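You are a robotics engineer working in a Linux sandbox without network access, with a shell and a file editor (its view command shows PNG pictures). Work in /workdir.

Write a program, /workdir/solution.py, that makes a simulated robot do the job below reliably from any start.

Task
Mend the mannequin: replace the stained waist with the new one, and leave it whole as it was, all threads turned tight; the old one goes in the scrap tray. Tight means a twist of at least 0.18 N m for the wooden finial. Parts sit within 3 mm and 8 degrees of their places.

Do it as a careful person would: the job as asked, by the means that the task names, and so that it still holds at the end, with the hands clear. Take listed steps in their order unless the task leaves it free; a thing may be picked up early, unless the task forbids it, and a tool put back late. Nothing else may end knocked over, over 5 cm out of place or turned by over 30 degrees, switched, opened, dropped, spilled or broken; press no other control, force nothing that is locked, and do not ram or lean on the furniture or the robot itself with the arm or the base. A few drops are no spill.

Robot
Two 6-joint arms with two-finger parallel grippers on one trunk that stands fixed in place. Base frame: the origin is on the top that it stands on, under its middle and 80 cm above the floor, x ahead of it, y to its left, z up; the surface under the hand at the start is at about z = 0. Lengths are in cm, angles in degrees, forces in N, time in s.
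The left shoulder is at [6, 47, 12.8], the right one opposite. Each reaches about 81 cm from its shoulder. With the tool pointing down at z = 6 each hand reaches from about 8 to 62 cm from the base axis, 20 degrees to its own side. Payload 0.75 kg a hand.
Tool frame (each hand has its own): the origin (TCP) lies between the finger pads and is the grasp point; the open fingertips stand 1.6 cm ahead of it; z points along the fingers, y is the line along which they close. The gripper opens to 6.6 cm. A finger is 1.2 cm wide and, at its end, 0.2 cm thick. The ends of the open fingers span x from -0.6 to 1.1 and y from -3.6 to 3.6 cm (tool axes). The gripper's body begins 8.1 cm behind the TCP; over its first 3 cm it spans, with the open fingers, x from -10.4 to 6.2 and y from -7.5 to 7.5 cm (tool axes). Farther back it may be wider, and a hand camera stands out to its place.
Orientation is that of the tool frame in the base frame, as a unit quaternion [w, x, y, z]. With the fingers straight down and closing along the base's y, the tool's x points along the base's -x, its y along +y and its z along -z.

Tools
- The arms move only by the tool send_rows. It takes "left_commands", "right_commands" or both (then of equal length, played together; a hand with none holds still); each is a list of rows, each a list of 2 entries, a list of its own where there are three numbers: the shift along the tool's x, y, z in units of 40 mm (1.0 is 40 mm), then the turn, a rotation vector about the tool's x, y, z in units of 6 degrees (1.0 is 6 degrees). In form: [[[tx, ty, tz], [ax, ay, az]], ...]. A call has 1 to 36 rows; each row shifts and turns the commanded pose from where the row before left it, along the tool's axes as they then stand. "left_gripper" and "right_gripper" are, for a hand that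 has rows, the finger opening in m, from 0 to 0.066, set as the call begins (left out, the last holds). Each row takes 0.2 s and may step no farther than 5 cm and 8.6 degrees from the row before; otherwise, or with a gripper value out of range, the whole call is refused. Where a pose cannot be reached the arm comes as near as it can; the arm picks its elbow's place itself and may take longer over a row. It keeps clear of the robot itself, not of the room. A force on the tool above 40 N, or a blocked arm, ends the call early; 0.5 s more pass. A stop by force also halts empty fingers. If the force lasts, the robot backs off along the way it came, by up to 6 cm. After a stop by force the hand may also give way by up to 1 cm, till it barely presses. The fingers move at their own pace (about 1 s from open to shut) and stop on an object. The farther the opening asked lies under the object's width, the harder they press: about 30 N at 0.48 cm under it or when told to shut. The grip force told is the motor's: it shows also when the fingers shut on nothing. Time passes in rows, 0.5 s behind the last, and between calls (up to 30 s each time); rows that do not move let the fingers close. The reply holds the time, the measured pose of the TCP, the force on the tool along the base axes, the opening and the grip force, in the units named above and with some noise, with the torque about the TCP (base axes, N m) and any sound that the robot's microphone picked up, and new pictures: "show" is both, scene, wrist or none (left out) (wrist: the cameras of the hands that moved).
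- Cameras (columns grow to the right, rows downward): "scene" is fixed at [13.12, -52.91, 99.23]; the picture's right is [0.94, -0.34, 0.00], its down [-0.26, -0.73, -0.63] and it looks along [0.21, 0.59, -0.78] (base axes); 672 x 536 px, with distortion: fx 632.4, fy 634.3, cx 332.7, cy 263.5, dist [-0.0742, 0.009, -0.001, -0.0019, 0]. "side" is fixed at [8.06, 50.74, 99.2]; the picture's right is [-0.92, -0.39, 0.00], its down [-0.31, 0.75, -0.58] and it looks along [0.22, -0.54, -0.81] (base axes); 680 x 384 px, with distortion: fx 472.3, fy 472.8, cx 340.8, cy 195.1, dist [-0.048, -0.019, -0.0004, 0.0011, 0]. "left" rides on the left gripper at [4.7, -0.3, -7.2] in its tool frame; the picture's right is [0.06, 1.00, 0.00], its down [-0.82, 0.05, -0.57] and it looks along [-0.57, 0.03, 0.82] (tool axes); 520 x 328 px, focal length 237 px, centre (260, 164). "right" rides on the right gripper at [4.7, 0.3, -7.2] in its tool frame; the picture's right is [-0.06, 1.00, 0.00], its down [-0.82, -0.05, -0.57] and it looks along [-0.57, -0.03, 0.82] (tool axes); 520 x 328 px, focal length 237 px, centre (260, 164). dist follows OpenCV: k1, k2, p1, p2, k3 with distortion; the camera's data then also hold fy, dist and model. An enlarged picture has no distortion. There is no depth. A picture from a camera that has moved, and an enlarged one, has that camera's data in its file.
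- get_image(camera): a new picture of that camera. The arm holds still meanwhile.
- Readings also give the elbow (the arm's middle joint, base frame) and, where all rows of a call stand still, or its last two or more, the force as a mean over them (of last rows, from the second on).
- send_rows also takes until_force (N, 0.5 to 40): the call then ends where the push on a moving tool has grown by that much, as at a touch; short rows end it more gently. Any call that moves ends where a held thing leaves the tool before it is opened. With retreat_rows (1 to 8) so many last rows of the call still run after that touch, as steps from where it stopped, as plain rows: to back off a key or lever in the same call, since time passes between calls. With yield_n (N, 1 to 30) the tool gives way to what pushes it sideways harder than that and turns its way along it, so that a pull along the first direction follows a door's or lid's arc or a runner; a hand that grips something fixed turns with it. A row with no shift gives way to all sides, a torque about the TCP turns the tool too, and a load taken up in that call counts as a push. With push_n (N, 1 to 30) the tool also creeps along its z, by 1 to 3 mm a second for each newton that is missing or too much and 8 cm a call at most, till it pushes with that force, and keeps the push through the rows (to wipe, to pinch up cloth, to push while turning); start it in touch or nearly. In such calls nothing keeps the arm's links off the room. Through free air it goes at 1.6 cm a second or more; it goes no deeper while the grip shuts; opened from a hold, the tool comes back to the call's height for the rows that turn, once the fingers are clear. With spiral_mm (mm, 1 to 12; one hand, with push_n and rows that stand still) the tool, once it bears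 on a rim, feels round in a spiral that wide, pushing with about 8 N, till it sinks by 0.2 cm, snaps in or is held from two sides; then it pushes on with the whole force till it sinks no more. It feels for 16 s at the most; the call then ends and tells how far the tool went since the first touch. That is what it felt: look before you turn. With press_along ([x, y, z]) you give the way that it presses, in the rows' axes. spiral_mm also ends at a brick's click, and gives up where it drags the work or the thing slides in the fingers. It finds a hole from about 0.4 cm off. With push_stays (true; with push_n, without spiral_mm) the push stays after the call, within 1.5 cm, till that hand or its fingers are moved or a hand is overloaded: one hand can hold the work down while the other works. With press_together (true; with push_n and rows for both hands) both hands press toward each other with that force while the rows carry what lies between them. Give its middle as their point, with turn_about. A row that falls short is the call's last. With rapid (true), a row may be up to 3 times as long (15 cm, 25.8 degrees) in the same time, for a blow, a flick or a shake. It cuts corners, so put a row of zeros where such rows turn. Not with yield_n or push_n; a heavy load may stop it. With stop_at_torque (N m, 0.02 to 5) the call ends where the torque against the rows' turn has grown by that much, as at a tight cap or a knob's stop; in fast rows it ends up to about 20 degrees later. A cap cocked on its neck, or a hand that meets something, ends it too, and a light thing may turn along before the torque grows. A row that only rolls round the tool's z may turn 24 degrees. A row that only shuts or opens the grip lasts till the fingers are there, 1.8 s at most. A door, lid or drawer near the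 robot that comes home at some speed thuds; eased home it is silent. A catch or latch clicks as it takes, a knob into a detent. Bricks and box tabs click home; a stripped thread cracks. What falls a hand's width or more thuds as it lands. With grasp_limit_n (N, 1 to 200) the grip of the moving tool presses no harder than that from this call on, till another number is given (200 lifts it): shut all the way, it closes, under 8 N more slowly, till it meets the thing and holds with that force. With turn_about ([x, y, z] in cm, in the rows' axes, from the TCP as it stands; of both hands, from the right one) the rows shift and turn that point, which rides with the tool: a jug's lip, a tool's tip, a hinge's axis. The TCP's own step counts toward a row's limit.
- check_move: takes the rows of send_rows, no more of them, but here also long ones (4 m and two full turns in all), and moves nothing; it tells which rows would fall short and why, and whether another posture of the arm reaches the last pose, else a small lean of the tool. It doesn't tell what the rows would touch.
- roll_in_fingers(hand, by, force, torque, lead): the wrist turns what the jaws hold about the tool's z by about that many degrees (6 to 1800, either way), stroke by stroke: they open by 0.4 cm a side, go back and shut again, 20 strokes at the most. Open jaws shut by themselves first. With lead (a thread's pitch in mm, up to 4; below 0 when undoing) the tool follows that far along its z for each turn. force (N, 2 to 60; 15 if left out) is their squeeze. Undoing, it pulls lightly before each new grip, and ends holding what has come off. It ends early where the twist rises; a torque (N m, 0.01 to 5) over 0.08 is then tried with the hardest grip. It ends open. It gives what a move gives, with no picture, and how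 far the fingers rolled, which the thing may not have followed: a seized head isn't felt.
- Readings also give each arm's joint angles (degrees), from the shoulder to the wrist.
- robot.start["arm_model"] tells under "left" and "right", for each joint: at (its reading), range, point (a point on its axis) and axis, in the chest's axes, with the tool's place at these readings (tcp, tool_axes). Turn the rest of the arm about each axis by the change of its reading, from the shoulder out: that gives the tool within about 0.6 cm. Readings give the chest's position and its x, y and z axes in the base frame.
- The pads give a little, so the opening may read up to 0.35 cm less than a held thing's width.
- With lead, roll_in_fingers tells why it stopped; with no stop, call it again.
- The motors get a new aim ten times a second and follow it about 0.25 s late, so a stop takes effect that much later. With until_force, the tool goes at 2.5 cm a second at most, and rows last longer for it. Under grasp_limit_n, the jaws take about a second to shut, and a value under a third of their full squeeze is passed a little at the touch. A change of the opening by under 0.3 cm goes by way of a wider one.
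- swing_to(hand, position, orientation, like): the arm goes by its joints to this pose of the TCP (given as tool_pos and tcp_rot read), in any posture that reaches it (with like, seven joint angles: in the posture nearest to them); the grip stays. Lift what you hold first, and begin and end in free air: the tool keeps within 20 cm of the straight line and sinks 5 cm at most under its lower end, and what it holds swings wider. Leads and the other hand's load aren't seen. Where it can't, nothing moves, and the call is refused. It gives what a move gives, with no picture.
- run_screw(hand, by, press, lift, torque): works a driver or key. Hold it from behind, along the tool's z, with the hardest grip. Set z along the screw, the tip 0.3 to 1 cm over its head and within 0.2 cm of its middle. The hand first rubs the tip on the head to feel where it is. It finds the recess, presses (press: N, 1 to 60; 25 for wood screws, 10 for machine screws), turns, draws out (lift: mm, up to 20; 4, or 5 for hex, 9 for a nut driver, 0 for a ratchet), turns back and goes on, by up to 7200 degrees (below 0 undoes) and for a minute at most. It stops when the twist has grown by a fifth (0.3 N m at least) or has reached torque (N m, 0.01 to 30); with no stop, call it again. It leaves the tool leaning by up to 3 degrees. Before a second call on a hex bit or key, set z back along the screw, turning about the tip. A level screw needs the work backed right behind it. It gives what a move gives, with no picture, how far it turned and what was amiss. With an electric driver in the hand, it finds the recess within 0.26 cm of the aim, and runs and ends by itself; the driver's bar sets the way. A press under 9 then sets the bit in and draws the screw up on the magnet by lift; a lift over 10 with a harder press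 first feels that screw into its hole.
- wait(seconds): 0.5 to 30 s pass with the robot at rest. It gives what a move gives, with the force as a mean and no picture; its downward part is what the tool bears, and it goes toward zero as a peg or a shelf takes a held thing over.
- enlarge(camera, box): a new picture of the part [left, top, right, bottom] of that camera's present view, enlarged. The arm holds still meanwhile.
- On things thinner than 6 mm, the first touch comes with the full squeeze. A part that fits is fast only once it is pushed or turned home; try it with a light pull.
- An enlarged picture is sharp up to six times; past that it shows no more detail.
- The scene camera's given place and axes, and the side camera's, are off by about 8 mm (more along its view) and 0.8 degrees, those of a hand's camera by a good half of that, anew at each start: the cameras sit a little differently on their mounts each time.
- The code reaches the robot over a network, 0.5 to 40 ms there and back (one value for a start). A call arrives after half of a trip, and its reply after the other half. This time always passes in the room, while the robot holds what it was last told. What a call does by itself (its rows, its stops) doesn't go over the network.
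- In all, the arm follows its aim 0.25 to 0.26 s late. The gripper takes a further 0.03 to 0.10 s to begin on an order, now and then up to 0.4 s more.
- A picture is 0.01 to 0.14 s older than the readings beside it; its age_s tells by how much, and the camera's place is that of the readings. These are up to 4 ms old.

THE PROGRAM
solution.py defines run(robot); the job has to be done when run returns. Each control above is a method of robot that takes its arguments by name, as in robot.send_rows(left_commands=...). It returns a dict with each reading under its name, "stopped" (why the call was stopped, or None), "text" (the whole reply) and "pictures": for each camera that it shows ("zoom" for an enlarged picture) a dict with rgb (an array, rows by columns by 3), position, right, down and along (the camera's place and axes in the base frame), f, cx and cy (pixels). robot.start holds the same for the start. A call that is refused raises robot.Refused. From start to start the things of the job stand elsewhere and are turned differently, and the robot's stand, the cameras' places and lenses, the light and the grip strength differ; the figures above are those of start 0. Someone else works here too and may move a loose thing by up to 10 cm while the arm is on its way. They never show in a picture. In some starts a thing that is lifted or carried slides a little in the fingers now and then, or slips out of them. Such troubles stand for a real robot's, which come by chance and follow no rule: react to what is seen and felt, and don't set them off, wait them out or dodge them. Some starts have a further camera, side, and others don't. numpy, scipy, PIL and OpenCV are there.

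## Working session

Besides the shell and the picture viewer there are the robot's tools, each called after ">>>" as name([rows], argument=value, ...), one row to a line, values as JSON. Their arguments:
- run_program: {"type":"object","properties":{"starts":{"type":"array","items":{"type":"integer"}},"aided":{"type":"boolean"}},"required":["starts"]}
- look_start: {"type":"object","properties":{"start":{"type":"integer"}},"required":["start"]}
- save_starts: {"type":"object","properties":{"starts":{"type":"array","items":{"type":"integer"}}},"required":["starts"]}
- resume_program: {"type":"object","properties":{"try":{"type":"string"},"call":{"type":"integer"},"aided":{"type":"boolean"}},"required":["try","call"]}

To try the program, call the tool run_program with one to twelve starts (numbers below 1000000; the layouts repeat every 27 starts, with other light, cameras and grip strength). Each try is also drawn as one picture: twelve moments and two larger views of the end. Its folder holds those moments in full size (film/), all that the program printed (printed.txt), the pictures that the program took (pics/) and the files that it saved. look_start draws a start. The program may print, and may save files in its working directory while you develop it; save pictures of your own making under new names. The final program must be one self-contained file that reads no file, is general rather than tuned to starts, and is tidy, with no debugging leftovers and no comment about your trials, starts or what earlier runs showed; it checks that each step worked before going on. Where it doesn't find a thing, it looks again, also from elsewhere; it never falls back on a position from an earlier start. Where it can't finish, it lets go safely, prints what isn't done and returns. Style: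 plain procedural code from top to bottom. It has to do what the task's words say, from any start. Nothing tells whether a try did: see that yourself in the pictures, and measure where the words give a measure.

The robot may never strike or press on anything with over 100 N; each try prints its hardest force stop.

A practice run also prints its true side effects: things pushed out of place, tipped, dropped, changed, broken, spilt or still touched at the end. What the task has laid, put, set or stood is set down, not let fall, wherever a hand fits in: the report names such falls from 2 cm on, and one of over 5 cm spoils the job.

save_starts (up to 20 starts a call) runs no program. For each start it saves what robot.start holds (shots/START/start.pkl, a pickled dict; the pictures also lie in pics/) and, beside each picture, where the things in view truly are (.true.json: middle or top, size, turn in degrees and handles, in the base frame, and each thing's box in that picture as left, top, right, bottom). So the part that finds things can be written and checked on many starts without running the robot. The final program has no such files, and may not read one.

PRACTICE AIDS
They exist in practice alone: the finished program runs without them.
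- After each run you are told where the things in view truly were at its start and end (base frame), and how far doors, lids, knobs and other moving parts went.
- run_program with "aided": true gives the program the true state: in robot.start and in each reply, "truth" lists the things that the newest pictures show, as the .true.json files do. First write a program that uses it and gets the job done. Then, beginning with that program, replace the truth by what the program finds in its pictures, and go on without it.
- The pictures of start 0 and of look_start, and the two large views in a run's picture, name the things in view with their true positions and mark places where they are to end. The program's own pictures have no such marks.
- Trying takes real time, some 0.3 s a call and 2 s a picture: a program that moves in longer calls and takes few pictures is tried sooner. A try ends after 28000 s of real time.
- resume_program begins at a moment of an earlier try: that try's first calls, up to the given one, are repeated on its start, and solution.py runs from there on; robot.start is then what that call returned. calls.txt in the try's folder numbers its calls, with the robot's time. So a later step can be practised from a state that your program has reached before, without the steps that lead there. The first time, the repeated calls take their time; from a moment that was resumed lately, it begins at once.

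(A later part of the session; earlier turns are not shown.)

```bash
cd /workdir && cat dev/p6*.py
```

```text
# ---------------------------------------------------------------- looking

CAMERAS = {}  # for each fixed camera, the correction to its given pose
POOR, FAIR, GOOD = 0.3, 0.42, 0.55  # shares of a thing's lines that a picture shows
LOOSE = ["tray", "stained waist", "new waist", "bust", "shoulder", "neck", "finial"]


def middle_of(name):
    return (14 if name == "stand" else SHAPES[name]["size"][2] / 2) * UP


def in_hand(hand):
    """The fingers and what they hold, as solids that may hide other things."""
    arm, tool = ARMS[hand], tool_of(hand)
    held = [(SHAPES[arm["held"][0]], tool @ arm["held"][1])] if arm["held"] else []
    return [({"opening": arm["opening"]}, tool)] + held


def take_view(robot, camera):
    view = view_of(note(robot.get_image(camera=camera))["pictures"][camera])
    if camera in ARMS:
        view["frame"], view["white"] = tool_of(camera) @ ARMS[camera]["mount"], ARMS[camera]["white"]
    else:
        view["frame"] = CAMERAS[camera] @ view["frame"]
        view["white"] = table_white(view)
    return view


def enlarged(robot, camera, view, point, radius):
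    """A closer picture of what lies round a point of the camera's view."""
    middle, half = project(view, point), max(45, radius * pixels_per_cm(view, point))
    corners = np.clip([middle - half, middle + half], 0, view["size"])
    picture = robot.enlarge(camera=camera, box=[int(value) for value in corners.ravel()])["pictures"]["zoom"]
    return {**view_of(picture), "white": view["white"], "frame": view["frame"]}


def calibrate(robot, hand):
    """Finds how the hand's camera sits on its mount, from where it shows the fingers against the table."""
    arm, side = ARMS[hand], SIDE[hand]
    for place, bearing in (([24, 38 * side, 33], -25), ([30, 40 * side, 35], -40), ([20, 40 * side, 35], -10)):
        travel(robot, hand, tool_pose(place, bearing * side, 0))
        view = {**take_view(robot, hand), "frame": arm["mount"]}
        frame, score, _ = locate([view], [(fingers(arm["opening"]), np.eye(4))], [np.eye(4)],
                                 [0.35, 0.35, 0.35, 0.3, 0.3, 0.3], arm["mount"][:3, 3], tries=25)
        if score > 0.75:
            arm["mount"] = inverse(frame) @ arm["mount"]
            return
    raise Setback("the " + hand + " camera does not show its fingers")


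def likely_places(view, name):
    """The places on the table where the view shows a patch of a thing's colour and size, the best first."""
    known = np.zeros(view["size"][::-1], np.uint8)
    for shape, frame in solids(name):
        if "rings" in shape:
            points = surface(shape, np.arange(len(shape["rings"]))[:, None], np.arange(0, 6.3, 0.3)) * [1.1, 1.1, 1]
            pixels = project(view, carry(frame, points.reshape(-1, 3))).round().astype(np.int32)
            cv2.fillConvexPoly(known, cv2.convexHull(pixels), 1)
    circle = np.array([turn([0, 0, angle])[:, 0] for angle in range(0, 360, 15)])
    far_side = np.outer(circle @ (TABLE.mean(0) - view["frame"][:3, 3]) > 0, UP)
    worth = []
    for shape, place in body_of(name):
        if "colour" in shape:
            length, depth, height = shape["size"]
            colours = colour_map(view, shape["colour"]) * (1 - known)
            worth.append(0)
            for radius, weight in ((0.4 * depth, 0.3), (0.85 * depth, 0.7), (length + 0.6, -0.7)):
                pixels = project(view, TABLE[:, None] + carry(place, radius * circle + height * far_side))
                worth[-1] += weight * (sample(colours, pixels) * in_picture(view, pixels)).mean(1)
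    worth, places = cv2.GaussianBlur(np.mean(worth, 0).reshape(TABLE_GRID), (0, 0), 0.8).ravel(), []
    while worth.max() > 0.15 and len(places) < 4:
        places.append(TABLE[np.argmax(worth)])
        worth[np.linalg.norm(TABLE - places[-1], axis=1) < length + 3] = 0
    return places


def faced_by_tape(view, name, frame):
    """The pose with its front where the black tape is; None if the view shows neither front nor back."""
    flip = upright(0, 0, 0, 180)
    frame = frame @ flip if carry(inverse(frame), view["frame"][:3, 3])[1] > 0 else frame
    points, directions, kinds, _ = body_lines(view, body_of(name), frame, solids(name))
    tape = kinds == TAPE
    if tape.sum() < 8:
        return None
    pixels, tangents = line_pixels(view, frame, points[tape], directions[tape])
    scale = pixels_per_cm(view, carry(frame, middle_of(name)))
    strength = line_evidence(view, pixels, tangents, kinds[tape], scale, int(0.3 * scale) + 2)[2]
    return frame if np.median(strength.max(1)) > 0.7 else frame @ flip


def find_front(robot, name):
    """Looks at a broad side of a thing with a hand's camera, to tell its front from its back."""
    frame, middle = THINGS[name], carry(THINGS[name], middle_of(name))
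    hand, tool = best_pose(SIDE, [backed(tool_pose(middle, yaw_of(frame) + side + aside, lean), 14)
                                  for aside in (0, 35, -35) for lean in (40, 20) for side in (90, -90)])
    make_room_for(robot, hand)
    travel(robot, hand, tool)
    view = take_view(robot, hand)
    seen, score, _ = locate([view], body_of(name), [frame], [1.2, 1.2, 1, 3, 3, 5], middle_of(name),
                            solids(name) + in_hand(hand))
    faced = faced_by_tape(view, name, seen) if score > POOR else None
    if faced is None:
        raise Setback("the front of the " + name + " cannot be told from its back")
    if faced[:3, 0] @ frame[:3, 0] < 0:
        THINGS[name] = frame @ upright(0, 0, 0, 180)


def spot(robot, camera, name):
    """Searches a camera's view for a thing; gives its pose and the enlarged view, or None."""
    view, best = take_view(robot, camera), (0.36, None)
    radius, play = {"stand": (18, 1.2), "tray": (14, 2)}.get(name, (8.5, 1))
    for place in likely_places(view, name):
        close = enlarged(robot, camera, view, place + middle_of(name), radius)
        yaws = [0] if name == "finial" else range(0, 180 if name == "tray" else 360, 15)
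        frame, score, _ = locate([close], body_of(name), [upright(*place, yaw) for yaw in yaws],
                                 [play, play, 0.6, 1, 1, 6], middle_of(name), solids(name), tries=4, rivals=4)
        best = max(best, (score, (frame, close)), key=lambda entry: entry[0])
        if score > GOOD:
            break
    return best[1]


def find(robot, name):
    """Searches the table for a thing: with the fixed cameras, then from above with the hands' cameras."""
    overviews = [(hand, tool_pose([x, 18 * side, 38], bearing * side, 5))
                 for x, bearing in ((22, -30), (38, -75)) for hand, side in SIDE.items()]
    for camera, tool in [(camera, None) for camera in CAMERAS] + overviews:
        make_room_for(robot, camera)
        if tool is not None:
            travel(robot, camera, tool)
        found = spot(robot, camera, name)
        if found:
            frame, close = found
            faced = frame if name in ("tray", "finial") else faced_by_tape(close, name, frame)
            frame = levelled(frame if faced is None else faced, middle_of(name))
            sight = carry(frame, middle_of(name)) - close["frame"][:3, 3]
            height = np.clip(frame[2, 3], 0, 1 if name in SEAT else 0)
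            THINGS[name] = shifted(frame, sight * (height - frame[2, 3]) / sight[2])
            if faced is None:
                find_front(robot, name)
            return
    raise Setback("the " + name + " is nowhere to be seen")


def register_cameras(robot):
    """Corrects the fixed cameras' poses so that they all show the stand in the same place."""
    for camera in CAMERAS:
        stand = THINGS["stand"]
        close = enlarged(robot, camera, take_view(robot, camera), carry(stand, middle_of("stand")), 18)
        seen, score, _ = locate([close], body_of("stand"), [stand], [1.5, 1.5, 1.5, 0.6, 0.6, 1], middle_of("stand"))
        if score > POOR:
            CAMERAS[camera] = stand @ inverse(seen) @ CAMERAS[camera]


def bare_table(robot):
    """For each place on the table, how far round it the fixed cameras show nothing but the bare top."""
    make_room_for(robot, None)
    bare = np.zeros(len(TABLE), bool)
    for camera in CAMERAS:
        view = take_view(robot, camera)
        pixels = project(view, TABLE[None])
        bare |= (sample(cv2.medianBlur(colour_map(view, "bare"), 5), pixels)[0] > 0.4) & in_picture(view, pixels[0])
    grid = np.pad(bare.reshape(TABLE_GRID), 1).astype(np.uint8)
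    return cv2.distanceTransform(grid, cv2.DIST_L2, 5)[1:-1, 1:-1].ravel()


def look_at_stand(robot, hand, without=None):
    """Corrects the arm's error from where its camera shows the mannequin, but for one part; gives the view."""
    arm, stand, view, tool = ARMS[hand], THINGS["stand"], take_view(robot, hand), tool_of(hand)
    slopes = np.stack([offset(tool_of(hand, 0.01 * axis), tool) / 0.01 for axis in np.eye(9)], 1)
    doubt = arm["doubt"] + np.diag(ERROR_DRIFT ** 2)
    expected = slopes @ doubt @ slopes.T
    spread = np.sqrt(np.diag(expected)) + np.repeat([0.2, 0.6], 3)
    body = body_of("stand", without)
    others = solids("stand") + in_hand(hand) + ([(SHAPES[without], frame_of(without))] if without else [])
    seen, score, noise = locate([view], body, [stand], spread, carry(inverse(stand), tool[:3, 3]), others)
    if POOR < score < 0.5 and spread[:3].max() < 1:
        elsewhere, better, _ = locate([view], body, [stand], [2.5, 2.5, 0.3, 1, 1, 8], middle_of("stand"), others, 80)
        if better > score + 0.04 and gap(elsewhere, seen)[0] > 1:
            raise Setback("the mannequin has been moved")
    if score <= POOR:
        raise Setback("the mannequin is not where it was")
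    gain = doubt @ slopes.T @ np.linalg.inv(expected + noise + np.diag(np.repeat([0.03, 0.2], 3) ** 2))
    arm["error"] = arm["error"] + gain @ offset(stand @ inverse(seen) @ tool, tool)
    arm["doubt"] = doubt - gain @ slopes @ doubt
    view["frame"] = stand @ inverse(seen) @ view["frame"]
    return view


def measure_height(robot, hand, name):
    """Measures how high a part sits on the post; gives its height above its seat."""
    view = look_at_stand(robot, hand, name)
    seen, score, _ = locate([view], body_of(name), [frame_of(name)], [0.06, 0.06, 0.4, 0.7, 0.7, 2], middle_of(name),
                            solids(name) + in_hand(hand))
    if score < FAIR:
        forget(name)
        raise Setback("the " + name + " is not where it was on the post")
    STACK[name] = seen[2, 3] - THINGS["stand"][2, 3]
    return STACK[name] - SEAT[name]


def look_at(robot, hand, name, spread=0.8):
    """Brings the hand's knowledge of a thing's pose up to date."""
    if name in STACK:
        look_at_stand(robot, hand)
        return
    view = take_view(robot, hand)
    seen, score, _ = locate([view], body_of(name), [THINGS[name]], np.array([1, 1, 0.8, 2, 2, 6]) * spread,
                            middle_of(name), solids(name) + in_hand(hand))
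    if score < FAIR or tilt_of(seen) > 8:
        forget(name)
        raise Setback("the " + name + " is not where it was")
    THINGS[name] = levelled(seen, middle_of(name))


def look_in_hand(robot, hand):
    """Measures how the held part sits between the fingers, where it may have slid or swung."""
    arm = ARMS[hand]
    name, place = arm["held"]
    view, pivot = {**take_view(robot, hand), "frame": arm["mount"]}, carry(inverse(place), PAD)
    others = [({"opening": arm["opening"]}, np.eye(4))]
    best = locate([view], body_of(name), [place], [0.3, 0.1, 0.3, 1.5, 4, 1.5], pivot, others)
    if best[1] < GOOD:
        swung = [stepped(place, np.array([0, 0, 0, 0, angle, 0]), PAD) for angle in range(-45, 46, 15)]
        wide = locate([view], body_of(name), swung, [0.8, 0.15, 0.8, 2, 6, 2], pivot, others, tries=12, rivals=5)
        best = max(best, wide, key=lambda fit: fit[1])
    if best[1] < FAIR or arm["opening"] < 1:
        raise Setback("the " + name + " is not in the hand")
    arm["held"] = name, best[0]


def acquaint(robot, hand):
    """Lets the arm learn its error by looking at the mannequin from two sides, first from afar."""
    arm, place = ARMS[hand], THINGS["stand"][:3, 3]
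    arm["doubt"], looks = np.diag(ERROR_SPREAD ** 2), 0
    make_room_for(robot, hand)
    for side, asides in ((1, (35, 50, 20)), (-1, (35, 50, 20)), (1, (0, 15, -15)), (-1, (65, 50, 80))):
        bearings = heading(place - shoulder_of(hand)) + side * np.array(asides)
        distance, height, leans = (10, 22, (32, 45, 20)) if looks else (15, 27, (20, 10, 32))
        tools = [tool_pose(place + turn([0, 0, bearing]) @ [-distance, 0, height], bearing, lean)
                 for lean in leans for bearing in bearings]
        try:
            travel(robot, hand, best_pose([hand], tools)[1])
            look_at_stand(robot, hand)
            looks += 1
        except Setback:
            continue
        if looks == 2:
            return
    raise Setback("the " + hand + " camera does not show the mannequin")


def find_stand(robot):
    """Finds the stand, and brings the cameras and the arms into agreement about its place."""
    before = THINGS.get("stand")
    find(robot, "stand")
    if before is None:
        register_cameras(robot)
    elif np.all(gap(THINGS["stand"], before) < [1, 4]):
        THINGS["stand"] = before
    for hand in SIDE:
        acquaint(robot, hand)


def find_on_post(robot, name):
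    """Looks whether a part is on the post, above the others."""
    top = max(height + SHAPES[part]["size"][2] for part, height in STACK.items())
    if name not in SEAT or abs(top - SEAT[name]) > 1:
        return False
    priors = [shifted(THINGS["stand"], height * UP) for height in np.arange(SEAT[name], POST_TOP, 0.8)]
    for camera in CAMERAS:
        close = enlarged(robot, camera, take_view(robot, camera), carry(THINGS["stand"], 20 * UP), 13)
        seen, score, _ = locate([close], body_of(name), priors, [0.2, 0.2, 0.3, 1, 1, 2], middle_of(name), solids(), 4)
        if score > FAIR and np.linalg.norm(seen[:2, 3] - THINGS["stand"][:2, 3]) < 0.8:
            STACK[name] = seen[2, 3] - THINGS["stand"][2, 3]
            return True
    return False


def take_stock(robot):
    """Searches for all that is missing from its place; gives the map of the bare table."""
    bare = bare_table(robot)
    for name in LOOSE:
        if name in THINGS and bare[np.argmin(np.linalg.norm(TABLE - THINGS[name][:3, 3], axis=1))] > 1.1:
            forget(name)
    for name in LOOSE:
        if name not in THINGS and name not in STACK and not find_on_post(robot, name):
            find(robot, name)
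    return bare
```

```bash
cd /workdir && cat dev/p7*.py
```

```text
# ---------------------------------------------------------------- taking and setting parts

GRIP_FORCE = 20
PECKS = [(0.12, 0), (0.26, 0), (0, 0), (0.12, 0.16), (0.12, -0.16), (0.4, 0), (-0.14, 0),
         (0.26, 0.12), (0.26, -0.12), (0, 0.12), (0, -0.12), (0.12, 0.32), (0.12, -0.32)]


def approach(robot, hand, name, grip):
    """Brings the open fingers round a part, looking at it on the way."""
    make_room_for(robot, hand)
    travel(robot, hand, backed(frame_of(name) @ grip, HOVER))
    look_at(robot, hand, name)
    if not usable([(hand, 1, grip)], frame_of(name), obstacles(name)):
        raise Setback("the " + name + " has to be taken from another side")
    for distance in (HOVER - 1, 3.5):
        glide(robot, hand, backed(frame_of(name) @ grip, distance))
    look_at(robot, hand, name, 0.3)
    settle(robot, hand, frame_of(name) @ grip, 1)


def grasp(robot, hand, name, force):
    rings = SHAPES[name]["rings"]
    set_grip(robot, hand, 0, force)
    if not -0.7 < ARMS[hand]["opening"] - 2 * np.interp(GRIP_HEIGHT[name], rings[:, 0], rings[:, 2]) < 0.6:
        forget(name)
        raise Setback("the fingers did not close on the " + name)


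def holding(hand, frame):
    """The tool's pose that puts the held part at this pose."""
    return frame @ inverse(ARMS[hand]["held"][1])


def part_pose(hand):
    return tool_of(hand) @ ARMS[hand]["held"][1]


def lift(robot, hand):
    """Draws the held part straight up, off the post or the table."""
    frame = part_pose(hand)
    if over_post(frame) and tilt_of(frame) < 8:
        frame = upright(*THINGS["stand"][:2, 3], frame[2, 3], yaw_of(frame))
    if raised(frame)[2, 3] > frame[2, 3] + 1:
        for higher in [shifted(frame, UP)] + between(shifted(frame, UP), raised(frame), 4):
            glide(robot, hand, holding(hand, higher), 0.8)


def take_up(robot, hand, name):
    """Grips the part that is between the fingers and lifts it."""
    grasp(robot, hand, name, GRIP_FORCE)
    place = inverse(tool_of(hand)) @ frame_of(name)
    place[1, 3] -= carry(place, grip_point(name))[1]
    ARMS[hand]["held"] = name, place
    forget(name)
    lift(robot, hand)
    look_in_hand(robot, hand)


def lower(robot, hand, goal, heights, limit=5):
    """Lowers the held part through these heights above the goal till it bears on something.

    Gives the height that it came to and whether it bears."""
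    arm, pushes = ARMS[hand], []
    for height in heights:
        sag = arm["sag"]
        glide(robot, hand, holding(hand, shifted(goal, height * UP)), 0.8)
        push, lag = arm["force"][2], part_pose(hand)[2, 3] - goal[2, 3] - height
        if pushes and lag > (0.15 if push > np.median(pushes) + limit else 0.45):
            arm["sag"] = sag
            send(robot, hand, [shifted(arm["aim"], lag * UP)])
            return height + lag, True
        pushes.append(push)
    return height + lag, False


def draw_back(robot, hand):
    tool = tool_of(hand)
    set_grip(robot, hand, FULLY_OPEN)
    for distance in (2.5, HOVER):
        glide(robot, hand, backed(tool, distance))


def release(robot, hand):
    """Lets go of the held part where it stands and draws the hand back."""
    name, frame = ARMS[hand]["held"][0], part_pose(hand)
    if over_post(frame):
        STACK[name] = frame[2, 3] - THINGS["stand"][2, 3]
    else:
        THINGS[name] = levelled(frame, middle_of(name))
    ARMS[hand]["held"] = None
    draw_back(robot, hand)


def put_down(robot, hand, goal):
    """Sets the held part on the table or in the tray."""
    name = ARMS[hand]["held"][0]
    if in_tray(goal):
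        goal = sight_tray(robot, hand, goal)
    travel(robot, hand, holding(hand, raised(goal)))
    look_in_hand(robot, hand)
    height, _ = lower(robot, hand, goal, np.r_[6, np.arange(4.6, 1, -0.7), np.arange(0.7, -1.8, -0.4)])
    if height > 1.2:
        raise Setback("something is in the way of the " + name)
    release(robot, hand)
    look_at(robot, hand, name)


def in_tray(frame):
    return np.all(np.abs(carry(inverse(THINGS["tray"]), frame[:3, 3])) < [5.5, 4, 1.6])


def sight_tray(robot, hand, goal):
    """Looks at the tray past the held part; gives the goal where the tray now has it."""
    above, inside = holding(hand, raised(goal)), inverse(THINGS["tray"]) @ goal
    along, across = unit(above[:3, 2] * [1, 1, 0]), above[:3, 1]
    tools = [shifted(above, rise * UP - back * along + aside * across)
             for back, rise in ((14, 4), (9, 3), (5, 0)) for aside in (9, -9, 0)]
    travel(robot, hand, best_pose([hand], tools)[1])
    look_at(robot, hand, "tray", 1.5)
    return THINGS["tray"] @ inside


def sight_post(robot, hand, goal):
    """Looks at the post past the held part, from the one side and from the other."""
    above = holding(hand, raised(goal))
    along, across = unit(above[:3, 2] * [1, 1, 0]), above[:3, 1]
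    for side in (1, -1):
        ways = [(7, 8.5 * side), (3, 7 * side), (0, 6.5 * side), (5, -8 * side)]
        travel(robot, hand, best_pose([hand], [shifted(above, aside * across - back * along - UP) for back, aside in ways])[1])
        look_at_stand(robot, hand)


def thread_on(robot, hand, goal):
    """Tries the held part on the stud, here and there, till it goes over it; gives its height above the goal."""
    name, entry = ARMS[hand]["held"][0], POST_TOP - goal[2, 3]
    sight_post(robot, hand, goal)
    travel(robot, hand, holding(hand, raised(goal)))
    along, across = unit(tool_of(hand)[:3, 2] * [1, 1, 0]), tool_of(hand)[:3, 1]
    for ahead, aside in PECKS:
        look_in_hand(robot, hand)
        if name == "finial":
            glide(robot, hand, holding(hand, shifted(goal, (entry + 2) * UP)))
            look_at_stand(robot, hand)
        heights = entry + np.array([1.3, 0.7, 0.3, 0, -0.25, -0.5])
        height, _ = lower(robot, hand, shifted(goal, ahead * along + aside * across), heights, 4)
        if height < entry - 0.28:
            return height
        glide(robot, hand, holding(hand, raised(goal)))
    raise Setback("the " + name + " does not go onto the post")


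def put_on_post(robot, hand, goal):
    """Guides the held part down the post to its seat; where it jams, it is eased back and held more loosely."""
    name = ARMS[hand]["held"][0]
    height = thread_on(robot, hand, goal)
    for _ in range(6):
        steps = height - np.r_[0.5:3:0.5, 3.5:16:1]
        height, bears = lower(robot, hand, goal, np.r_[steps[steps > 0.9], np.arange(min(0.6, height - 0.3), -1.3, -0.3)], 9)
        if height < 0.5:
            break
        height += 0.7
        glide(robot, hand, holding(hand, shifted(goal, height * UP)), 0.4)
        set_grip(robot, hand, 0, 6)
        look_in_hand(robot, hand)
    if not bears or height > 1.9:
        raise Setback("the " + name + " does not reach its seat")
    release(robot, hand)
    if abs(measure_height(robot, hand, name) + SEAT[name] - goal[2, 3]) < 0.3:
        STACK[name] = goal[2, 3]


def move(robot, name, goals, bare):
    """Takes a part to one of the goals, or to a place on the table from where it can go on."""
    (hand, _, grip), goal = plan_leg(name, goals, bare)
    approach(robot, hand, name, grip)
    take_up(robot, hand, name)
    (put_on_post if over_post(goal) else put_down)(robot, hand, goal)


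def put_aside(robot, hand):
    """Sets the held part down on a free place of the table."""
    lift(robot, hand)
    near = part_pose(hand)[:3, 3]
    rest(robot, hand)
    name, place = ARMS[hand]["held"]
    rating, _, goal = plan_parking(name, [(hand, 1, inverse(place))], [], near, bare_table(robot))
    if rating == 0:
        raise Setback("there is no place for the " + name)
    put_down(robot, hand, goal)


# ---------------------------------------------------------------- the finial's thread

THREAD_LENGTH = 0.6
TURNING_OPEN = 4.6
LIGHT_GRIP, HARD_GRIP = 10, 200
SEATED_TORQUE, TIGHT_TORQUE = 0.12, 0.25


def finial_grip(bearing):
    return tool_pose(frame_of("finial")[:3, 3] + GRIP_HEIGHT["finial"] * UP, bearing, 20)


def reach_for_finial(robot):
    """Brings the hand that can swing round the finial best to it; gives the hand, its bearing and half its swing."""
    choices, blocks = [], obstacles("finial")
    for hand in SIDE:
        middle = heading(THINGS["stand"][:3, 3] - shoulder_of(hand))
        for half in range(20, 66, 5):
            tools = [finial_grip(middle + share * half) for share in (-1, -0.5, 0, 0.5, 1)]
            rating = ease(hand, tools + [backed(tools[2], HOVER)], blocks)
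            choices.append((min(rating, 8) * half + rating, hand, middle, half))
    rating, hand, middle, half = max(choices)
    if rating == 0:
        raise Setback("the finial cannot be reached")
    approach(robot, hand, "finial", inverse(frame_of("finial")) @ finial_grip(middle))
    return hand, middle, half


def sweep(robot, hand, start, end, step=7, rise=0, **options):
    """Swings the hand round the finial's axis."""
    bearings = np.linspace(start, end, int(np.ceil(abs(end - start) / step)) + 1)[1:]
    path = [posture_for(hand, shifted(finial_grip(bearing), rise * UP)) for bearing in bearings]
    return follow(robot, hand, path, **options)


def take_hold(robot, hand, bearing, force):
    """Swings the open fingers round the finial to this bearing and shuts them."""
    now = bearing + wrap(heading(tool_of(hand)[:3, 2]) - bearing)
    if abs(now - bearing) > 5:
        expect_free(sweep(robot, hand, now, bearing))
    if gap(tool_of(hand), finial_grip(bearing))[0] > 0.2:
        glide(robot, hand, finial_grip(bearing), learn=False)
    grasp(robot, hand, "finial", force)


def stroke(robot, hand, start, end, force, **options):
    """Turns the finial once and lets go, bearing down on it when it goes on; tells whether the torque ended it."""
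    take_hold(robot, hand, start, force)
    rise = tool_of(hand)[2, 3] - finial_grip(start)[2, 3] - (0.25 if end < start else 0)
    stopped = sweep(robot, hand, start, end, 3 if force == HARD_GRIP else 7, rise, learn=False, **options)
    set_grip(robot, hand, TURNING_OPEN)
    if stopped and "torque" not in stopped:
        expect_free(stopped)
    return bool(stopped)


def comes_off(robot, hand, bearing):
    """Tries with a light pull whether the finial has left its thread; if so, it stays in the fingers."""
    take_hold(robot, hand, bearing, 4)
    start, height = tool_of(hand), STACK["finial"]
    glide(robot, hand, shifted(start, 0.5 * UP), 0.3)
    STACK["finial"] += 0.3
    if measure_height(robot, hand, "finial") > height - SEAT["finial"] + 0.2:
        return True
    glide(robot, hand, start, 0.3)
    set_grip(robot, hand, TURNING_OPEN)
    STACK["finial"] = height
    return False


def unscrew(robot):
    """Turns the finial out of its thread and sets it aside."""
    hand, middle, half = reach_for_finial(robot)
    before, rise = 0, measure_height(robot, hand, "finial")
    for batch in range(14):
        if rise < THREAD_LENGTH / 2 and (batch == 0 or rise < before + 0.04):
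            stroke(robot, hand, middle - 20, middle + 20, HARD_GRIP)
        for _ in range(4 if rise < THREAD_LENGTH - 0.1 else 2):
            stroke(robot, hand, middle - half, middle + half, LIGHT_GRIP)
        before, rise = rise, measure_height(robot, hand, "finial")
        if rise > THREAD_LENGTH - 0.08 and comes_off(robot, hand, middle):
            take_up(robot, hand, "finial")
            put_aside(robot, hand)
            return
    raise Setback("the finial does not come off")


def screw_on(robot):
    """Turns the finial down its thread, then tightens it till two strokes in a row end on the torque."""
    hand, middle, half = reach_for_finial(robot)
    rises = [measure_height(robot, hand, "finial")]
    for _ in range(30):
        stopped = any(stroke(robot, hand, middle + half, middle - half, LIGHT_GRIP, stop_at_torque=SEATED_TORQUE)
                      for _ in range(2))
        rises.append(measure_height(robot, hand, "finial"))
        stalled = len(rises) > 3 and rises[-1] > rises[-4] - 0.06
        if rises[-1] < 0.15 and (stopped or stalled):
            break
    else:
        raise Setback("the finial does not go down its thread")
    stops = []
    while stops[-2:] != [True, True]:
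        if len(stops) == 16:
            raise Setback("the finial does not get tight")
        stops.append(stroke(robot, hand, middle + 20, middle - 20, HARD_GRIP, stop_at_torque=TIGHT_TORQUE))
        measure_height(robot, hand, "finial")
    draw_back(robot, hand)


# ---------------------------------------------------------------- the job

def survey(robot, _):
    for hand in SIDE:
        set_grip(robot, hand, FULLY_OPEN)
        calibrate(robot, hand)
    find_stand(robot)
    take_stock(robot)


def take_off(robot, name):
    if name == "finial" and name in STACK:
        unscrew(robot)
    elif name in STACK:
        move(robot, name, [], take_stock(robot))


def scrap(robot, name):
    for _ in range(4):
        bare = take_stock(robot)
        if in_tray(frame_of(name)):
            return
        move(robot, name, [THINGS["tray"] @ upright(0, 0, 0.4, yaw) for yaw in range(0, 360, 30)], bare)
    raise Setback("the " + name + " does not get into the tray")


def put_on(robot, name):
    height, yaws = (SEAT[name] + THREAD_LENGTH, range(0, 360, 15)) if name == "finial" else (SEAT[name], [0])
    for _ in range(4):
        if STACK.get(name, np.inf) < height + 0.3:
            return screw_on(robot) if name == "finial" else None
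        bare = take_stock(robot)
        move(robot, name, [THINGS["stand"] @ upright(0, 0, height, yaw) for yaw in yaws], bare)
    raise Setback("the " + name + " does not get onto its seat")


def free_hands(robot):
    """Sets down what the hands hold and takes them aside."""
    note(robot.wait(seconds=3))
    for hand, arm in ARMS.items():
        if arm["held"] and arm["opening"] > 1:
            put_aside(robot, hand)
        arm["held"] = None
        if room(hand, arm["joints"], obstacles()) < 2:
            draw_back(robot, hand)
        set_grip(robot, hand, FULLY_OPEN)
        if tool_of(hand)[2, 3] < 15:
            follow(robot, hand, [posture_for(hand, tool) for tool in between(tool_of(hand), shifted(tool_of(hand), 8 * UP), 2)])
    make_room_for(robot, None)


def persist(robot, step, name):
    """Does a step; after a setback it frees the hands, looks for everything anew and tries again."""
    for attempt in range(6):
        try:
            if attempt:
                free_hands(robot)
            if attempt and step is not survey:
                find_stand(robot)
                take_stock(robot)
            step(robot, name)
            return None
        except (Setback, robot.Refused) as setback:
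            trouble = str(setback)
    return trouble


def run(robot):
    STACK.update({name: height for name, height in SEAT.items() if name != "new waist"})
    CAMERAS.update({camera: np.eye(4) for camera in ("scene", "side") if camera in robot.start["pictures"]})
    set_up_arms(robot)
    steps = [(survey, "the table")] + [(take_off, name) for name in ("finial", "neck", "shoulder", "bust")]
    steps += [(scrap, "stained waist")] + [(put_on, name) for name in ("new waist", "bust", "shoulder", "neck", "finial")]
    steps += [(scrap, "stained waist")]
    for index, (step, name) in enumerate(steps):
        trouble = persist(robot, step, name)
        if trouble:
            print("Not done, as " + trouble + ":", "; ".join(s.__name__ + " " + n for s, n in steps[index:]))
            free_hands(robot)
            return
    print("The mannequin is mended.")
```

```bash
cd /workdir/runs && for k in 103 105; do echo "== $k"; grep -E "STEP|SETBACK|MOVED|STOPPED|>>|stroke|sweep|thread_on|measure_height" 017_start$k/log.txt | cut -c1-170 | grep -v "stroke .*False, 10" ; done | head -170
```

```text
== 103
[0 t0] STEP survey the table
[31 t52] STEP take_off finial
[38 t65]    #15 measure_height right finial 0.85 [-0.02 -0.    0.02] [-0.1 -0.2  0. ] 0.1s finial [24.4, -3.6, 26.5] y-92.0 t0
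[38 t65] measure_height right finial -> (np.float64(0.02), 'finial [24.4, -3.6, 26.5] y-92.0 t0 | stand [24.4, -3.6, 13.0] y-92.0 t0')
[41 t73]       sweep 40 t6 0.04 Tz -0.15 F [-4.  -6.7  0. ] g 2.74 rise -0.10 [ 0.03 -0.01 -0.12]
[42 t74] stroke right -> (False, 200, 40)
[45 t85]       sweep 130 t6 0.10 Tz -0.19 F [-4.9 -8.8 -1.5] g 2.86 rise -0.05 [ 0.01  0.07 -0.05]
[49 t98]       sweep 130 t6 0.08 Tz -0.17 F [-5.9 -9.5 -0.7] g 2.78 rise 0.08 [ 0.09 -0.05  0.07]
[53 t112]       sweep 129 t6 0.01 Tz -0.13 F [-5.6 -8.4  0. ] g 2.83 rise 0.03 [0.02 0.04 0.04]
[57 t125]       sweep 129 t6 0.05 Tz -0.13 F [-6.5 -8.6 -1.3] g 2.78 rise -0.07 [ 0.05  0.01 -0.1 ]
[59 t126]    #17 measure_height right finial 0.88 [-0.01 -0.    0.21] [0.1 0.1 0. ] 0.1s finial [24.4, -3.6, 26.6] y100.0 t0
[59 t126] measure_height right finial -> (np.float64(0.23), 'finial [24.4, -3.6, 26.6] y100.0 t0 | stand [24.4, -3.6, 13.0] y-92.0 t0')
[62 t138]       sweep 130 t6 0.06 Tz -0.13 F [-5.5 -7.8 -0.6] g 2.83 rise -0.03 [-0.01  0.01 -0.02]
[66 t152]       sweep 129 t6 0.04 Tz -0.13 F [-5.1 -9.  -1.4] g 2.83 rise 0.00 [0.01 0.02 0.  ]
[70 t165]       sweep 130 t6 -0.01 Tz -0.1 F [ -6.8 -10.9  -0.7] g 2.81 rise 0.04 [-0.02  0.04  0.07]
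[74 t178]       sweep 130 t6 0.04 Tz -0.15 F [-6.4 -9.1 -1.5] g 2.83 rise -0.10 [-0.02  0.05 -0.09]
[76 t179]    #19 measure_height right finial 0.89 [-0.01  0.    0.14] [0.1 0.  0. ] 0.1s finial [24.4, -3.6, 26.8] y-106.0 t0
[76 t179] measure_height right finial -> (np.float64(0.37), 'finial [24.4, -3.6, 26.8] y-106.0 t0 | stand [24.4, -3.6, 13.0] y-92.0 t0')
[79 t192]       sweep 130 t6 0.03 Tz -0.12 F [-6.  -7.7 -0.5] g 2.78 rise 0.05 [-0.1   0.06  0.08]
[83 t206]       sweep 130 t6 0.06 Tz -0.16 F [ -7.5 -11.9  -0.5] g 2.83 rise -0.05 [-0.02  0.02 -0.03]
[87 t220]       sweep 130 t6 0.04 Tz -0.15 F [-6.2 -9.1 -0.7] g 2.81 rise 0.02 [-0.06  0.04  0.05]
[91 t233]       sweep 130 t6 0.06 Tz -0.17 F [-7.  -9.7 -2.7] g 2.78 rise -0.06 [-0.03  0.03 -0.05]
[93 t235]    #21 measure_height right finial 0.88 [-0.01 -0.    0.15] [0.1 0.  0. ] 0.1s finial [24.4, -3.6, 26.9] y53.0 t0
[93 t235] measure_height right finial -> (np.float64(0.52), 'finial [24.4, -3.6, 26.9] y53.0 t0 | stand [24.4, -3.6, 13.0] y-92.0 t0')
[96 t247]       sweep 130 t6 0.03 Tz -0.14 F [ -5.6 -10.4  -0.8] g 2.83 rise -0.03 [-0.03  0.    0.01]
[100 t260]       sweep 130 t6 0.04 Tz -0.13 F [ -5.9 -10.3  -1.8] g 2.78 rise 0.09 [-0.01  0.01  0.13]
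[102 t262]    #23 measure_height right finial 0.88 [-0.02  0.    0.07] [ 0.1 -0.   0. ] 0.1s finial [24.4, -3.6, 27.0] y-49.0 t0
[102 t262] measure_height right finial -> (np.float64(0.59), 'finial [24.4, -3.6, 27.0] y-49.0 t0 | stand [24.4, -3.6, 13.0] y-92.0 t0')
[106 t269]    #25 measure_height right finial 0.78 [-0.03  0.01 -0.35] [-0.1 -0.2  0. ] 0.2s finial [24.4, -3.6, 27.0] y-49.0 t0
[106 t269] measure_height right finial -> (np.float64(0.54), 'finial [24.4, -3.6, 27.0] y-49.0 t0 | stand [24.4, -3.6, 13.0] y-92.0 t0')
[112 t284]       sweep 130 t6 0.05 Tz -0.16 F [-6.3 -8.9 -2.2] g 2.83 rise -0.02 [-0.06  0.09  0.04]
[116 t297]       sweep 130 t6 0.02 Tz -0.13 F [ -5.9 -10.1  -2.8] g 2.81 rise 0.11 [0.01 0.03 0.12]
[118 t299]    #27 measure_height right finial 0.88 [-0.02 -0.    0.06] [ 0.2 -0.1 -0. ] 0.1s finial [24.4, -3.6, 27.1] y-151.0 t0
[118 t299] measure_height right finial -> (np.float64(0.65), 'finial [24.4, -3.6, 27.1] y-151.0 t0 | stand [24.4, -3.6, 13.0] y-92.0 t0')
[122 t306]    #29 measure_height right finial 0.77 [-0.03  0.03 -0.33] [-0.1 -0.3 -0. ] 0.2s finial [24.4, -3.6, 27.1] y-151.0 t0
[122 t306] measure_height right finial -> (np.float64(0.62), 'finial [24.4, -3.6, 27.1] y-151.0 t0 | stand [24.4, -3.6, 13.0] y-92.0 t0')
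[127 t319]       sweep 129 t6 0.04 Tz -0.13 F [-5.7 -8.8 -6.6] g 2.83 rise 0.01 [0.05 0.   0.16]
[131 t333]       sweep 130 t6 0.03 Tz -0.1 F [-6.  -9.1  0.2] g 2.83 rise 0.14 [ 0.09 -0.01  0.23]
[133 t334]    #31 measure_height right finial 0.90 [-0.01  0.    0.01] [ 0.2 -0.1 -0. ] 0.2s finial [24.4, -3.6, 27.1] y109.0 t0
[133 t334] measure_height right finial -> (np.float64(0.67), 'finial [24.4, -3.6, 27.1] y109.0 t0 | stand [24.4, -3.6, 13.0] y-92.0 t0')
[138 t343]    #33 measure_height right finial 0.82 [-0.01  0.02 -0.  ] [ 0.  -0.3  0. ] 0.1s finial [24.3, -3.7, 27.5] y109.0 t2
[138 t343] measure_height right finial -> (np.float64(0.96), 'finial [24.3, -3.7, 27.5] y109.0 t2 | stand [24.4, -3.6, 13.0] y-92.0 t0')
[164 t384] STEP take_off neck
[198 t439] STEP take_off shoulder
[231 t492] STEP take_off bust
[265 t546] STEP scrap stained waist
[305 t615] STEP put_on new waist
[330 t651] thread_on right -> 14.651374939864427
[356 t688]    #65 measure_height right new waist 0.64 [0.03 0.01 0.04] [0.1 0.1 0.1] 0.2s new waist [24.4, -3.6, 12.8] y-92.0 t0
[356 t688] measure_height right new waist -> (np.float64(-0.01), 'new waist [24.4, -3.6, 12.8] y-92.0 t0 | stand [24.4, -3.6, 13.0] y-92.0 t0')
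[356 t688] STEP put_on bust
[380 t731]       glide thread_on z32.5 [-0.02 -0.06  0.01] 0.2 F [-5.8  7.8 -6. ] g 5.45
[387 t740] thread_on left -> 10.68709843258486
[409 t770]    #74 measure_height left bust 0.74 [ 0.02 -0.04  0.07] [ 0.1 -0.1 -0.1] 0.2s bust [24.2, -3.7, 17.3] y-92.0 t0
[409 t770] measure_height left bust -> (np.float64(-0.0), 'bust [24.2, -3.7, 17.3] y-92.0 t0 | stand [24.4, -3.6, 13.0] y-92.0 t0')
[409 t770] STEP put_on shoulder
[435 t814] thread_on right -> 5.688026925659408
[452 t836]    #82 measure_height right shoulder 0.66 [-0.01  0.01 -0.01] [ 0.   0.1 -0.1] 0.2s shoulder [24.4, -3.6, 21.2] y-92.0 t0
[452 t836] measure_height right shoulder -> (np.float64(-0.0), 'shoulder [24.4, -3.6, 21.2] y-92.0 t0 | stand [24.4, -3.6, 13.0] y-92.0 t0')
[452 t836] STEP put_on neck
[478 t883] thread_on left -> 2.829240815309472
[491 t899]    #90 measure_height left neck 0.80 [0.01 0.   0.07] [-0.1  0.1  0.2] 0.2s neck [24.4, -3.7, 23.7] y-91.0 t0
[491 t899] measure_height left neck -> (np.float64(0.0), 'neck [24.4, -3.7, 23.7] y-91.0 t0 | stand [24.4, -3.6, 13.0] y-92.0 t0')
[491 t899] STEP put_on finial
[513 t939]       glide thread_on z29.9 [ 0.04  0.24 -0.18] 0.2 F [ 2.2 10.1  3.8] g 2.81
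[520 t948] thread_on right -> 0.2757417929929531
[528 t958]    #99 measure_height right finial 0.61 [0.01 0.01 0.07] [ 0.1 -0.  -0. ] 0.2s finial [24.4, -3.6, 27.1] y-125.0 t0
[528 t958] measure_height right finial -> (np.float64(0.69), 'finial [24.4, -3.6, 27.1] y-125.0 t0 | stand [24.4, -3.6, 13.0] y-92.0 t0')
[535 t967]    #103 measure_height right finial 0.82 [0.01 0.01 0.04] [-0.1 -0.2 -0. ] 0.2s finial [24.4, -3.6, 27.1] y-125.0 t0
[535 t967] measure_height right finial -> (np.float64(0.64), 'finial [24.4, -3.6, 27.1] y-125.0 t0 | stand [24.4, -3.6, 13.0] y-92.0 t0')
[539 t984]       sweep -129 t6 -0.02 Tz 0.15 F [-1.  -6.5  0.3] g 2.71 rise -0.41 [ 0.12  0.05 -0.29]
[543 t998]       sweep -128 t6 -0.07 Tz 0.16 F [-0.8 -3.6  0.5] g 2.86 rise -0.25 [-0.03  0.05 -0.09]
[545 t999]    #105 measure_height right finial 0.85 [ 0.02  0.   -0.06] [ 0.1 -0.1 -0. ] 0.2s finial [24.4, -3.6, 27.0] y-18.0 t0
[545 t999] measure_height right finial -> (np.float64(0.58), 'finial [24.4, -3.6, 27.0] y-18.0 t0 | stand [24.4, -3.6, 13.0] y-92.0 t0')
[548 t1014]       sweep -129 t6 -0.08 Tz 0.2 F [-2.2 -9.2  0.1] g 2.78 rise -0.25 [-0.02 -0.02 -0.12]
[552 t1029]       sweep -128 t6 -0.03 Tz 0.1 F [-1.6 -8.3 -0.3] g 2.83 rise -0.27 [-0.02 -0.01 -0.11]
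[554 t1030]    #107 measure_height right finial 0.87 [ 0.03 -0.   -0.08] [ 0.1 -0.1 -0. ] 0.2s finial [24.4, -3.6, 26.9] y83.0 t0
[554 t1030] measure_height right finial -> (np.float64(0.5), 'finial [24.4, -3.6, 26.9] y83.0 t0 | stand [24.4, -3.6, 13.0] y-92.0 t0')
[557 t1046]       sweep -129 t6 -0.03 Tz 0.14 F [-2.1 -8.7  0.8] g 2.81 rise -0.27 [ 0.    0.   -0.14]
[561 t1060]       sweep -128 t6 -0.02 Tz 0.14 F [-1.5 -8.3  0.2] g 2.83 rise -0.18 [ 0.09 -0.02 -0.05]
[563 t1061]    #109 measure_height right finial 0.85 [ 0.02  0.   -0.07] [ 0.1 -0.1 -0. ] 0.2s finial [24.4, -3.6, 26.9] y-170.0 t0
[563 t1061] measure_height right finial -> (np.float64(0.43), 'finial [24.4, -3.6, 26.9] y-170.0 t0 | stand [24.4, -3.6, 13.0] y-92.0 t0')
[566 t1076]       sweep -128 t6 -0.04 Tz 0.17 F [-1.6 -8.3 -0.5] g 2.83 rise -0.27 [-0.05 -0.03 -0.15]
[570 t1092]       sweep -130 t6 -0.03 Tz 0.16 F [-2.2 -9.3  0.5] g 2.78 rise -0.24 [ 0.05 -0.01 -0.09]
[572 t1093]    #111 measure_height right finial 0.89 [ 0.03  0.01 -0.08] [ 0.1 -0.1 -0. ] 0.2s finial [24.4, -3.6, 26.8] y-66.0 t0
[572 t1093] measure_height right finial -> (np.float64(0.35), 'finial [24.4, -3.6, 26.8] y-66.0 t0 | stand [24.4, -3.6, 13.0] y-92.0 t0')
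[575 t1110]       sweep -128 t6 -0.02 Tz 0.14 F [-1.1 -8.2  0.7] g 2.86 rise -0.27 [ 0.   -0.01 -0.16]
[579 t1125]       sweep -128 t6 -0.03 Tz 0.11 F [-2.5 -8.6  0.4] g 2.78 rise -0.21 [ 0.05  0.   -0.1 ]
[581 t1127]    #113 measure_height right finial 0.88 [ 0.03  0.   -0.07] [ 0.1 -0.1 -0. ] 0.2s finial [24.4, -3.6, 26.7] y39.0 t0
[581 t1127] measure_height right finial -> (np.float64(0.29), 'finial [24.4, -3.6, 26.7] y39.0 t0 | stand [24.4, -3.6, 13.0] y-92.0 t0')
[584 t1142]       sweep -128 t6 -0.02 Tz 0.13 F [-1.3 -9.4  0. ] g 2.86 rise -0.25 [ 0.07 -0.03 -0.16]
[588 t1157]       sweep -128 t6 -0.07 Tz 0.15 F [ -2.2 -10.4   0.1] g 2.76 rise -0.29 [-0.   -0.01 -0.26]
[590 t1158]    #115 measure_height right finial 0.85 [ 0.03 -0.   -0.07] [ 0.1 -0.1 -0. ] 0.2s finial [24.4, -3.6, 26.7] y145.0 t0
[590 t1158] measure_height right finial -> (np.float64(0.22), 'finial [24.4, -3.6, 26.7] y145.0 t0 | stand [24.4, -3.6, 13.0] y-92.0 t0')
[593 t1170]       sweep -128 t6 -0.08 Tz 0.14 F [-1.2 -9.   0.4] g 2.83 rise -0.31 [ 0.21 -0.02 -0.21]
[597 t1187]       sweep -129 t6 -0.01 Tz 0.11 F [-0.7 -8.  -0.2] g 2.81 rise -0.26 [ 0.09 -0.02 -0.21]
[599 t1189]    #117 measure_height right finial 0.86 [ 0.02  0.   -0.07] [ 0.1 -0.1 -0. ] 0.2s finial [24.4, -3.6, 26.6] y-112.0 t0
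[599 t1189] measure_height right finial -> (np.float64(0.14), 'finial [24.4, -3.6, 26.6] y-112.0 t0 | stand [24.4, -3.6, 13.0] y-92.0 t0')
[602 t1205]       sweep -129 t6 -0.03 Tz 0.12 F [ -3.2 -11.9  -2.5] g 2.81 rise -0.25 [ 0.04  0.01 -0.2 ]
[606 t1220]       sweep -129 t6 -0.05 Tz 0.17 F [ -2.  -10.2  -0.4] g 2.83 rise -0.30 [ 0.07 -0.   -0.25]
[608 t1221]    #119 measure_height right finial 0.87 [-0.   -0.   -0.07] [ 0.1  0.1 -0. ] 0.2s finial [24.4, -3.6, 26.5] y-7.0 t0
[608 t1221] measure_height right finial -> (np.float64(0.07), 'finial [24.4, -3.6, 26.5] y-7.0 t0 | stand [24.4, -3.6, 13.0] y-92.0 t0')
[611 t1238]       sweep -127 t6 -0.21 Tz 0.29 F [-0.2 -5.9  0.1] g 2.78 rise -0.29 [ 0.05 -0.03 -0.27]
[615 t1247]    STOPPED stopped in row 3 (right hand): the torque grew by the amount asked; the commanded pose is now the measured one []
[615 t1247]       sweep -17 t6 0.04 Tz -0.11 F [-4.  -4.9 -0.9] g 2.74 rise -0.32 [ 0.02  0.02 -0.21]
[616 t1249] stroke right -> (True, 10, -130)
[617 t1249]    #121 measure_height right finial 0.85 [ 0.02  0.02 -0.01] [-0.  0. -0.] 0.2s finial [24.4, -3.6, 26.5] y-135.0 t0
[617 t1249] measure_height right finial -> (np.float64(0.06), 'finial [24.4, -3.6, 26.5] y-135.0 t0 | stand [24.4, -3.6, 13.0] y-92.0 t0')
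[621 t1258]    STOPPED stopped in row 11 (right hand): the torque grew by the amount asked; the commanded pose is now the measured one []
[621 t1258]       sweep -26 t6 0.17 Tz -0.34 F [-0.6  3.   2.5] g 2.71 rise 0.02 [-0.08 -0.2   0.24]
[622 t1259] stroke right -> (True, 200, -40)
[623 t1259]    #123 measure_height right finial 0.82 [-0.01 -0.02  0.01] [-0.1  0.   0. ] 0.2s finial [24.4, -3.6, 26.5] y-157.0 t0
[623 t1259] measure_height right finial -> (np.float64(0.07), 'finial [24.4, -3.6, 26.5] y-157.0 t0 | stand [24.4, -3.6, 13.0] y-92.0 t0')
[627 t1266]    STOPPED stopped in row 3 (right hand): the torque grew by the amount asked; the commanded pose is now the measured one []
[627 t1266]       sweep -3 t6 0.11 Tz -0.17 F [-3.4 -4.2 -6.3] g 2.76 rise -0.14 [ 0.02 -0.1   0.11]
[628 t1266] stroke right -> (True, 200, -40)
[629 t1266]    #125 measure_height right finial 0.90 [ 0.02 -0.02 -0.02] [-0. -0.  0.] 0.2s finial [24.4, -3.6, 26.5] y-158.0 t0
[629 t1266] measure_height right finial -> (np.float64(0.05), 'finial [24.4, -3.6, 26.5] y-158.0 t0 | stand [24.4, -3.6, 13.0] y-92.0 t0')
[632 t1272] STEP scrap stained waist
== 105
[0 t0] STEP survey the table
[30 t50] STEP take_off finial
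[37 t62]    #14 measure_height right finial 0.79 [-0.04 -0.    0.07] [-0. -0.  0.] 0.1s finial [32.0, -4.0, 26.5] y-90.0 t0
[37 t62] measure_height right finial -> (np.float64(0.07), 'finial [32.0, -4.0, 26.5] y-90.0 t0 | stand [32.0, -4.0, 13.0] y-90.0 t0')
[41 t71]       sweep 39 t6 0.01 Tz -0.04 F [-6.  -7.1 -0.5] g 2.78 rise -0.07 [ 0.    0.02 -0.06]
[42 t72] stroke right -> (False, 200, 40)
[45 t83]       sweep 129 t6 0.04 Tz -0.16 F [ -9.7 -11.8  -0.7] g 2.81 rise -0.08 [-0.02  0.04 -0.04]
[49 t95]       sweep 130 t6 0.03 Tz -0.13 F [ -9.7 -12.   -3.2] g 2.81 rise -0.02 [ 0.    0.06 -0.02]
[53 t108]       sweep 129 t6 0.01 Tz -0.12 F [-8.8 -9.5 -3.1] g 2.81 rise 0.02 [-0.05  0.1   0.03]
[57 t121]       sweep 129 t6 0.03 Tz -0.14 F [-10.5 -11.9  -1.9] g 2.83 rise 0.02 [ 0.02 -0.03  0.04]
[59 t122]    #16 measure_height right finial 0.88 [-0.04  0.01  0.13] [ 0.2 -0.1  0. ] 0.1s finial [32.0, -4.0, 26.6] y97.0 t0
[59 t122] measure_height right finial -> (np.float64(0.2), 'finial [32.0, -4.0, 26.6] y97.0 t0 | stand [32.0, -4.0, 13.0] y-90.0 t0')
[62 t135]       sweep 131 t6 0.02 Tz -0.13 F [-10.3 -12.5  -2.8] g 2.78 rise 0.07 [-0.04  0.02  0.12]
[66 t148]       sweep 130 t6 0.01 Tz -0.13 F [ -8.6 -11.6  -3. ] g 2.81 rise 0.09 [ 0.05 -0.11  0.11]
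[70 t161]       sweep 129 t6 0.04 Tz -0.15 F [ -9.8 -10.1  -2.4] g 2.81 rise 0.07 [-0.05  0.01  0.13]
[74 t173]       sweep 130 t6 0.11 Tz -0.16 F [-5.3 -6.2  0.5] g 2.78 rise 0.09 [ 0.03 -0.05  0.13]
[76 t174]    #18 measure_height right finial 0.87 [-0.03  0.01  0.14] [ 0.1 -0.1 -0. ] 0.1s finial [32.0, -4.0, 26.8] y-129.0 t0
[76 t174] measure_height right finial -> (np.float64(0.34), 'finial [32.0, -4.0, 26.8] y-129.0 t0 | stand [32.0, -4.0, 13.0] y-90.0 t0')
[79 t187]       sweep 129 t6 0.03 Tz -0.13 F [-9.5 -9.2 -2.4] g 2.83 rise 0.08 [-0.09  0.06  0.14]
[83 t200]       sweep 130 t6 0.03 Tz -0.11 F [ -8.9 -11.7  -3. ] g 2.78 rise 0.04 [-0.02  0.    0.03]
[87 t213]       sweep 129 t6 0.07 Tz -0.15 F [ -8.4 -10.8  -3.3] g 2.83 rise 0.16 [-0.03 -0.04  0.16]
[91 t226]       sweep 129 t6 -0.01 Tz -0.11 F [ -9.1 -11.7  -2.9] g 2.73 rise -0.13 [ 0.   -0.06 -0.15]
[93 t227]    #20 measure_height right finial 0.88 [-0.02  0.01  0.14] [ 0.2 -0.1 -0. ] 0.1s finial [32.0, -4.0, 26.9] y13.0 t0
[93 t227] measure_height right finial -> (np.float64(0.48), 'finial [32.0, -4.0, 26.9] y13.0 t0 | stand [32.0, -4.0, 13.0] y-90.0 t0')
[96 t239]       sweep 129 t6 -0.03 Tz -0.07 F [-7.5 -8.8 -1.8] g 2.83 rise -0.05 [ 0.07 -0.11 -0.04]
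[100 t252]       sweep 129 t6 0.02 Tz -0.12 F [ -9.  -10.3  -1.8] g 2.78 rise -0.05 [-0.03  0.01 -0.03]
[104 t265]       sweep 129 t6 0.05 Tz -0.15 F [-9.1 -9.9 -2.3] g 2.83 rise -0.11 [-0.01  0.01 -0.12]
[108 t278]       sweep 130 t6 0.05 Tz -0.13 F [ -9.  -10.6   0.3] g 2.78 rise 0.05 [-0.02  0.03  0.05]
[110 t279]    #22 measure_height right finial 0.88 [-0.03  0.    0.16] [ 0.1 -0.1 -0. ] 0.1s finial [32.0, -4.0, 27.1] y156.0 t0
[110 t279] measure_height right finial -> (np.float64(0.63), 'finial [32.0, -4.0, 27.1] y156.0 t0 | stand [32.0, -4.0, 13.0] y-90.0 t0')
[115 t288]    #24 measure_height right finial 0.78 [-0.02  0.03 -0.32] [ 0.  -0.1 -0. ] 0.1s finial [32.0, -4.0, 27.1] y156.0 t0
[115 t288] measure_height right finial -> (np.float64(0.61), 'finial [32.0, -4.0, 27.1] y156.0 t0 | stand [32.0, -4.0, 13.0] y-90.0 t0')
[120 t301]       sweep 129 t6 0.02 Tz -0.1 F [ -8.6 -12.7  -1.9] g 2.86 rise 0.12 [ 0.08 -0.05  0.27]
[125 t315]       sweep 129 t6 0.03 Tz -0.1 F [-5.8 -6.6  1. ] g 2.7 rise -0.27 [-0.05  0.08 -0.25]
[127 t316]    #26 measure_height right finial 0.87 [-0.02 -0.01  0.02] [ 0.1 -0.1 -0. ] 0.1s finial [32.0, -4.0, 27.1] y50.0 t0
[127 t316] measure_height right finial -> (np.float64(0.65), 'finial [32.0, -4.0, 27.1] y50.0 t0 | stand [32.0, -4.0, 13.0] y-90.0 t0')
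[132 t325]    #28 measure_height right finial 0.75 [-0.02  0.02  0.04] [ 0.1 -0.1  0. ] 0.1s finial [31.9, -4.1, 27.5] y50.0 t1
[132 t325] measure_height right finial -> (np.float64(1.0), 'finial [31.9, -4.1, 27.5] y50.0 t1 | stand [32.0, -4.0, 13.0] y-90.0 t0')
[157 t363] STEP take_off neck
[190 t415] STEP take_off shoulder
[223 t465] STEP take_off bust
[259 t524] STEP scrap stained waist
[289 t578] SETBACK something is in the way of the stained waist ['scrap', 'move', 'put_down']
[358 t705] SETBACK something is in the way of the stained waist ['scrap', 'move', 'put_down']
[423 t820] SETBACK something is in the way of the stained waist ['scrap', 'move', 'put_down']
[488 t935] SETBACK something is in the way of the stained waist ['scrap', 'move', 'put_down']
[553 t1052] SETBACK something is in the way of the stained waist ['scrap', 'move', 'put_down']
[628 t1181] STEP put_on new waist
[653 t1223] thread_on right -> 14.828045530279748
```

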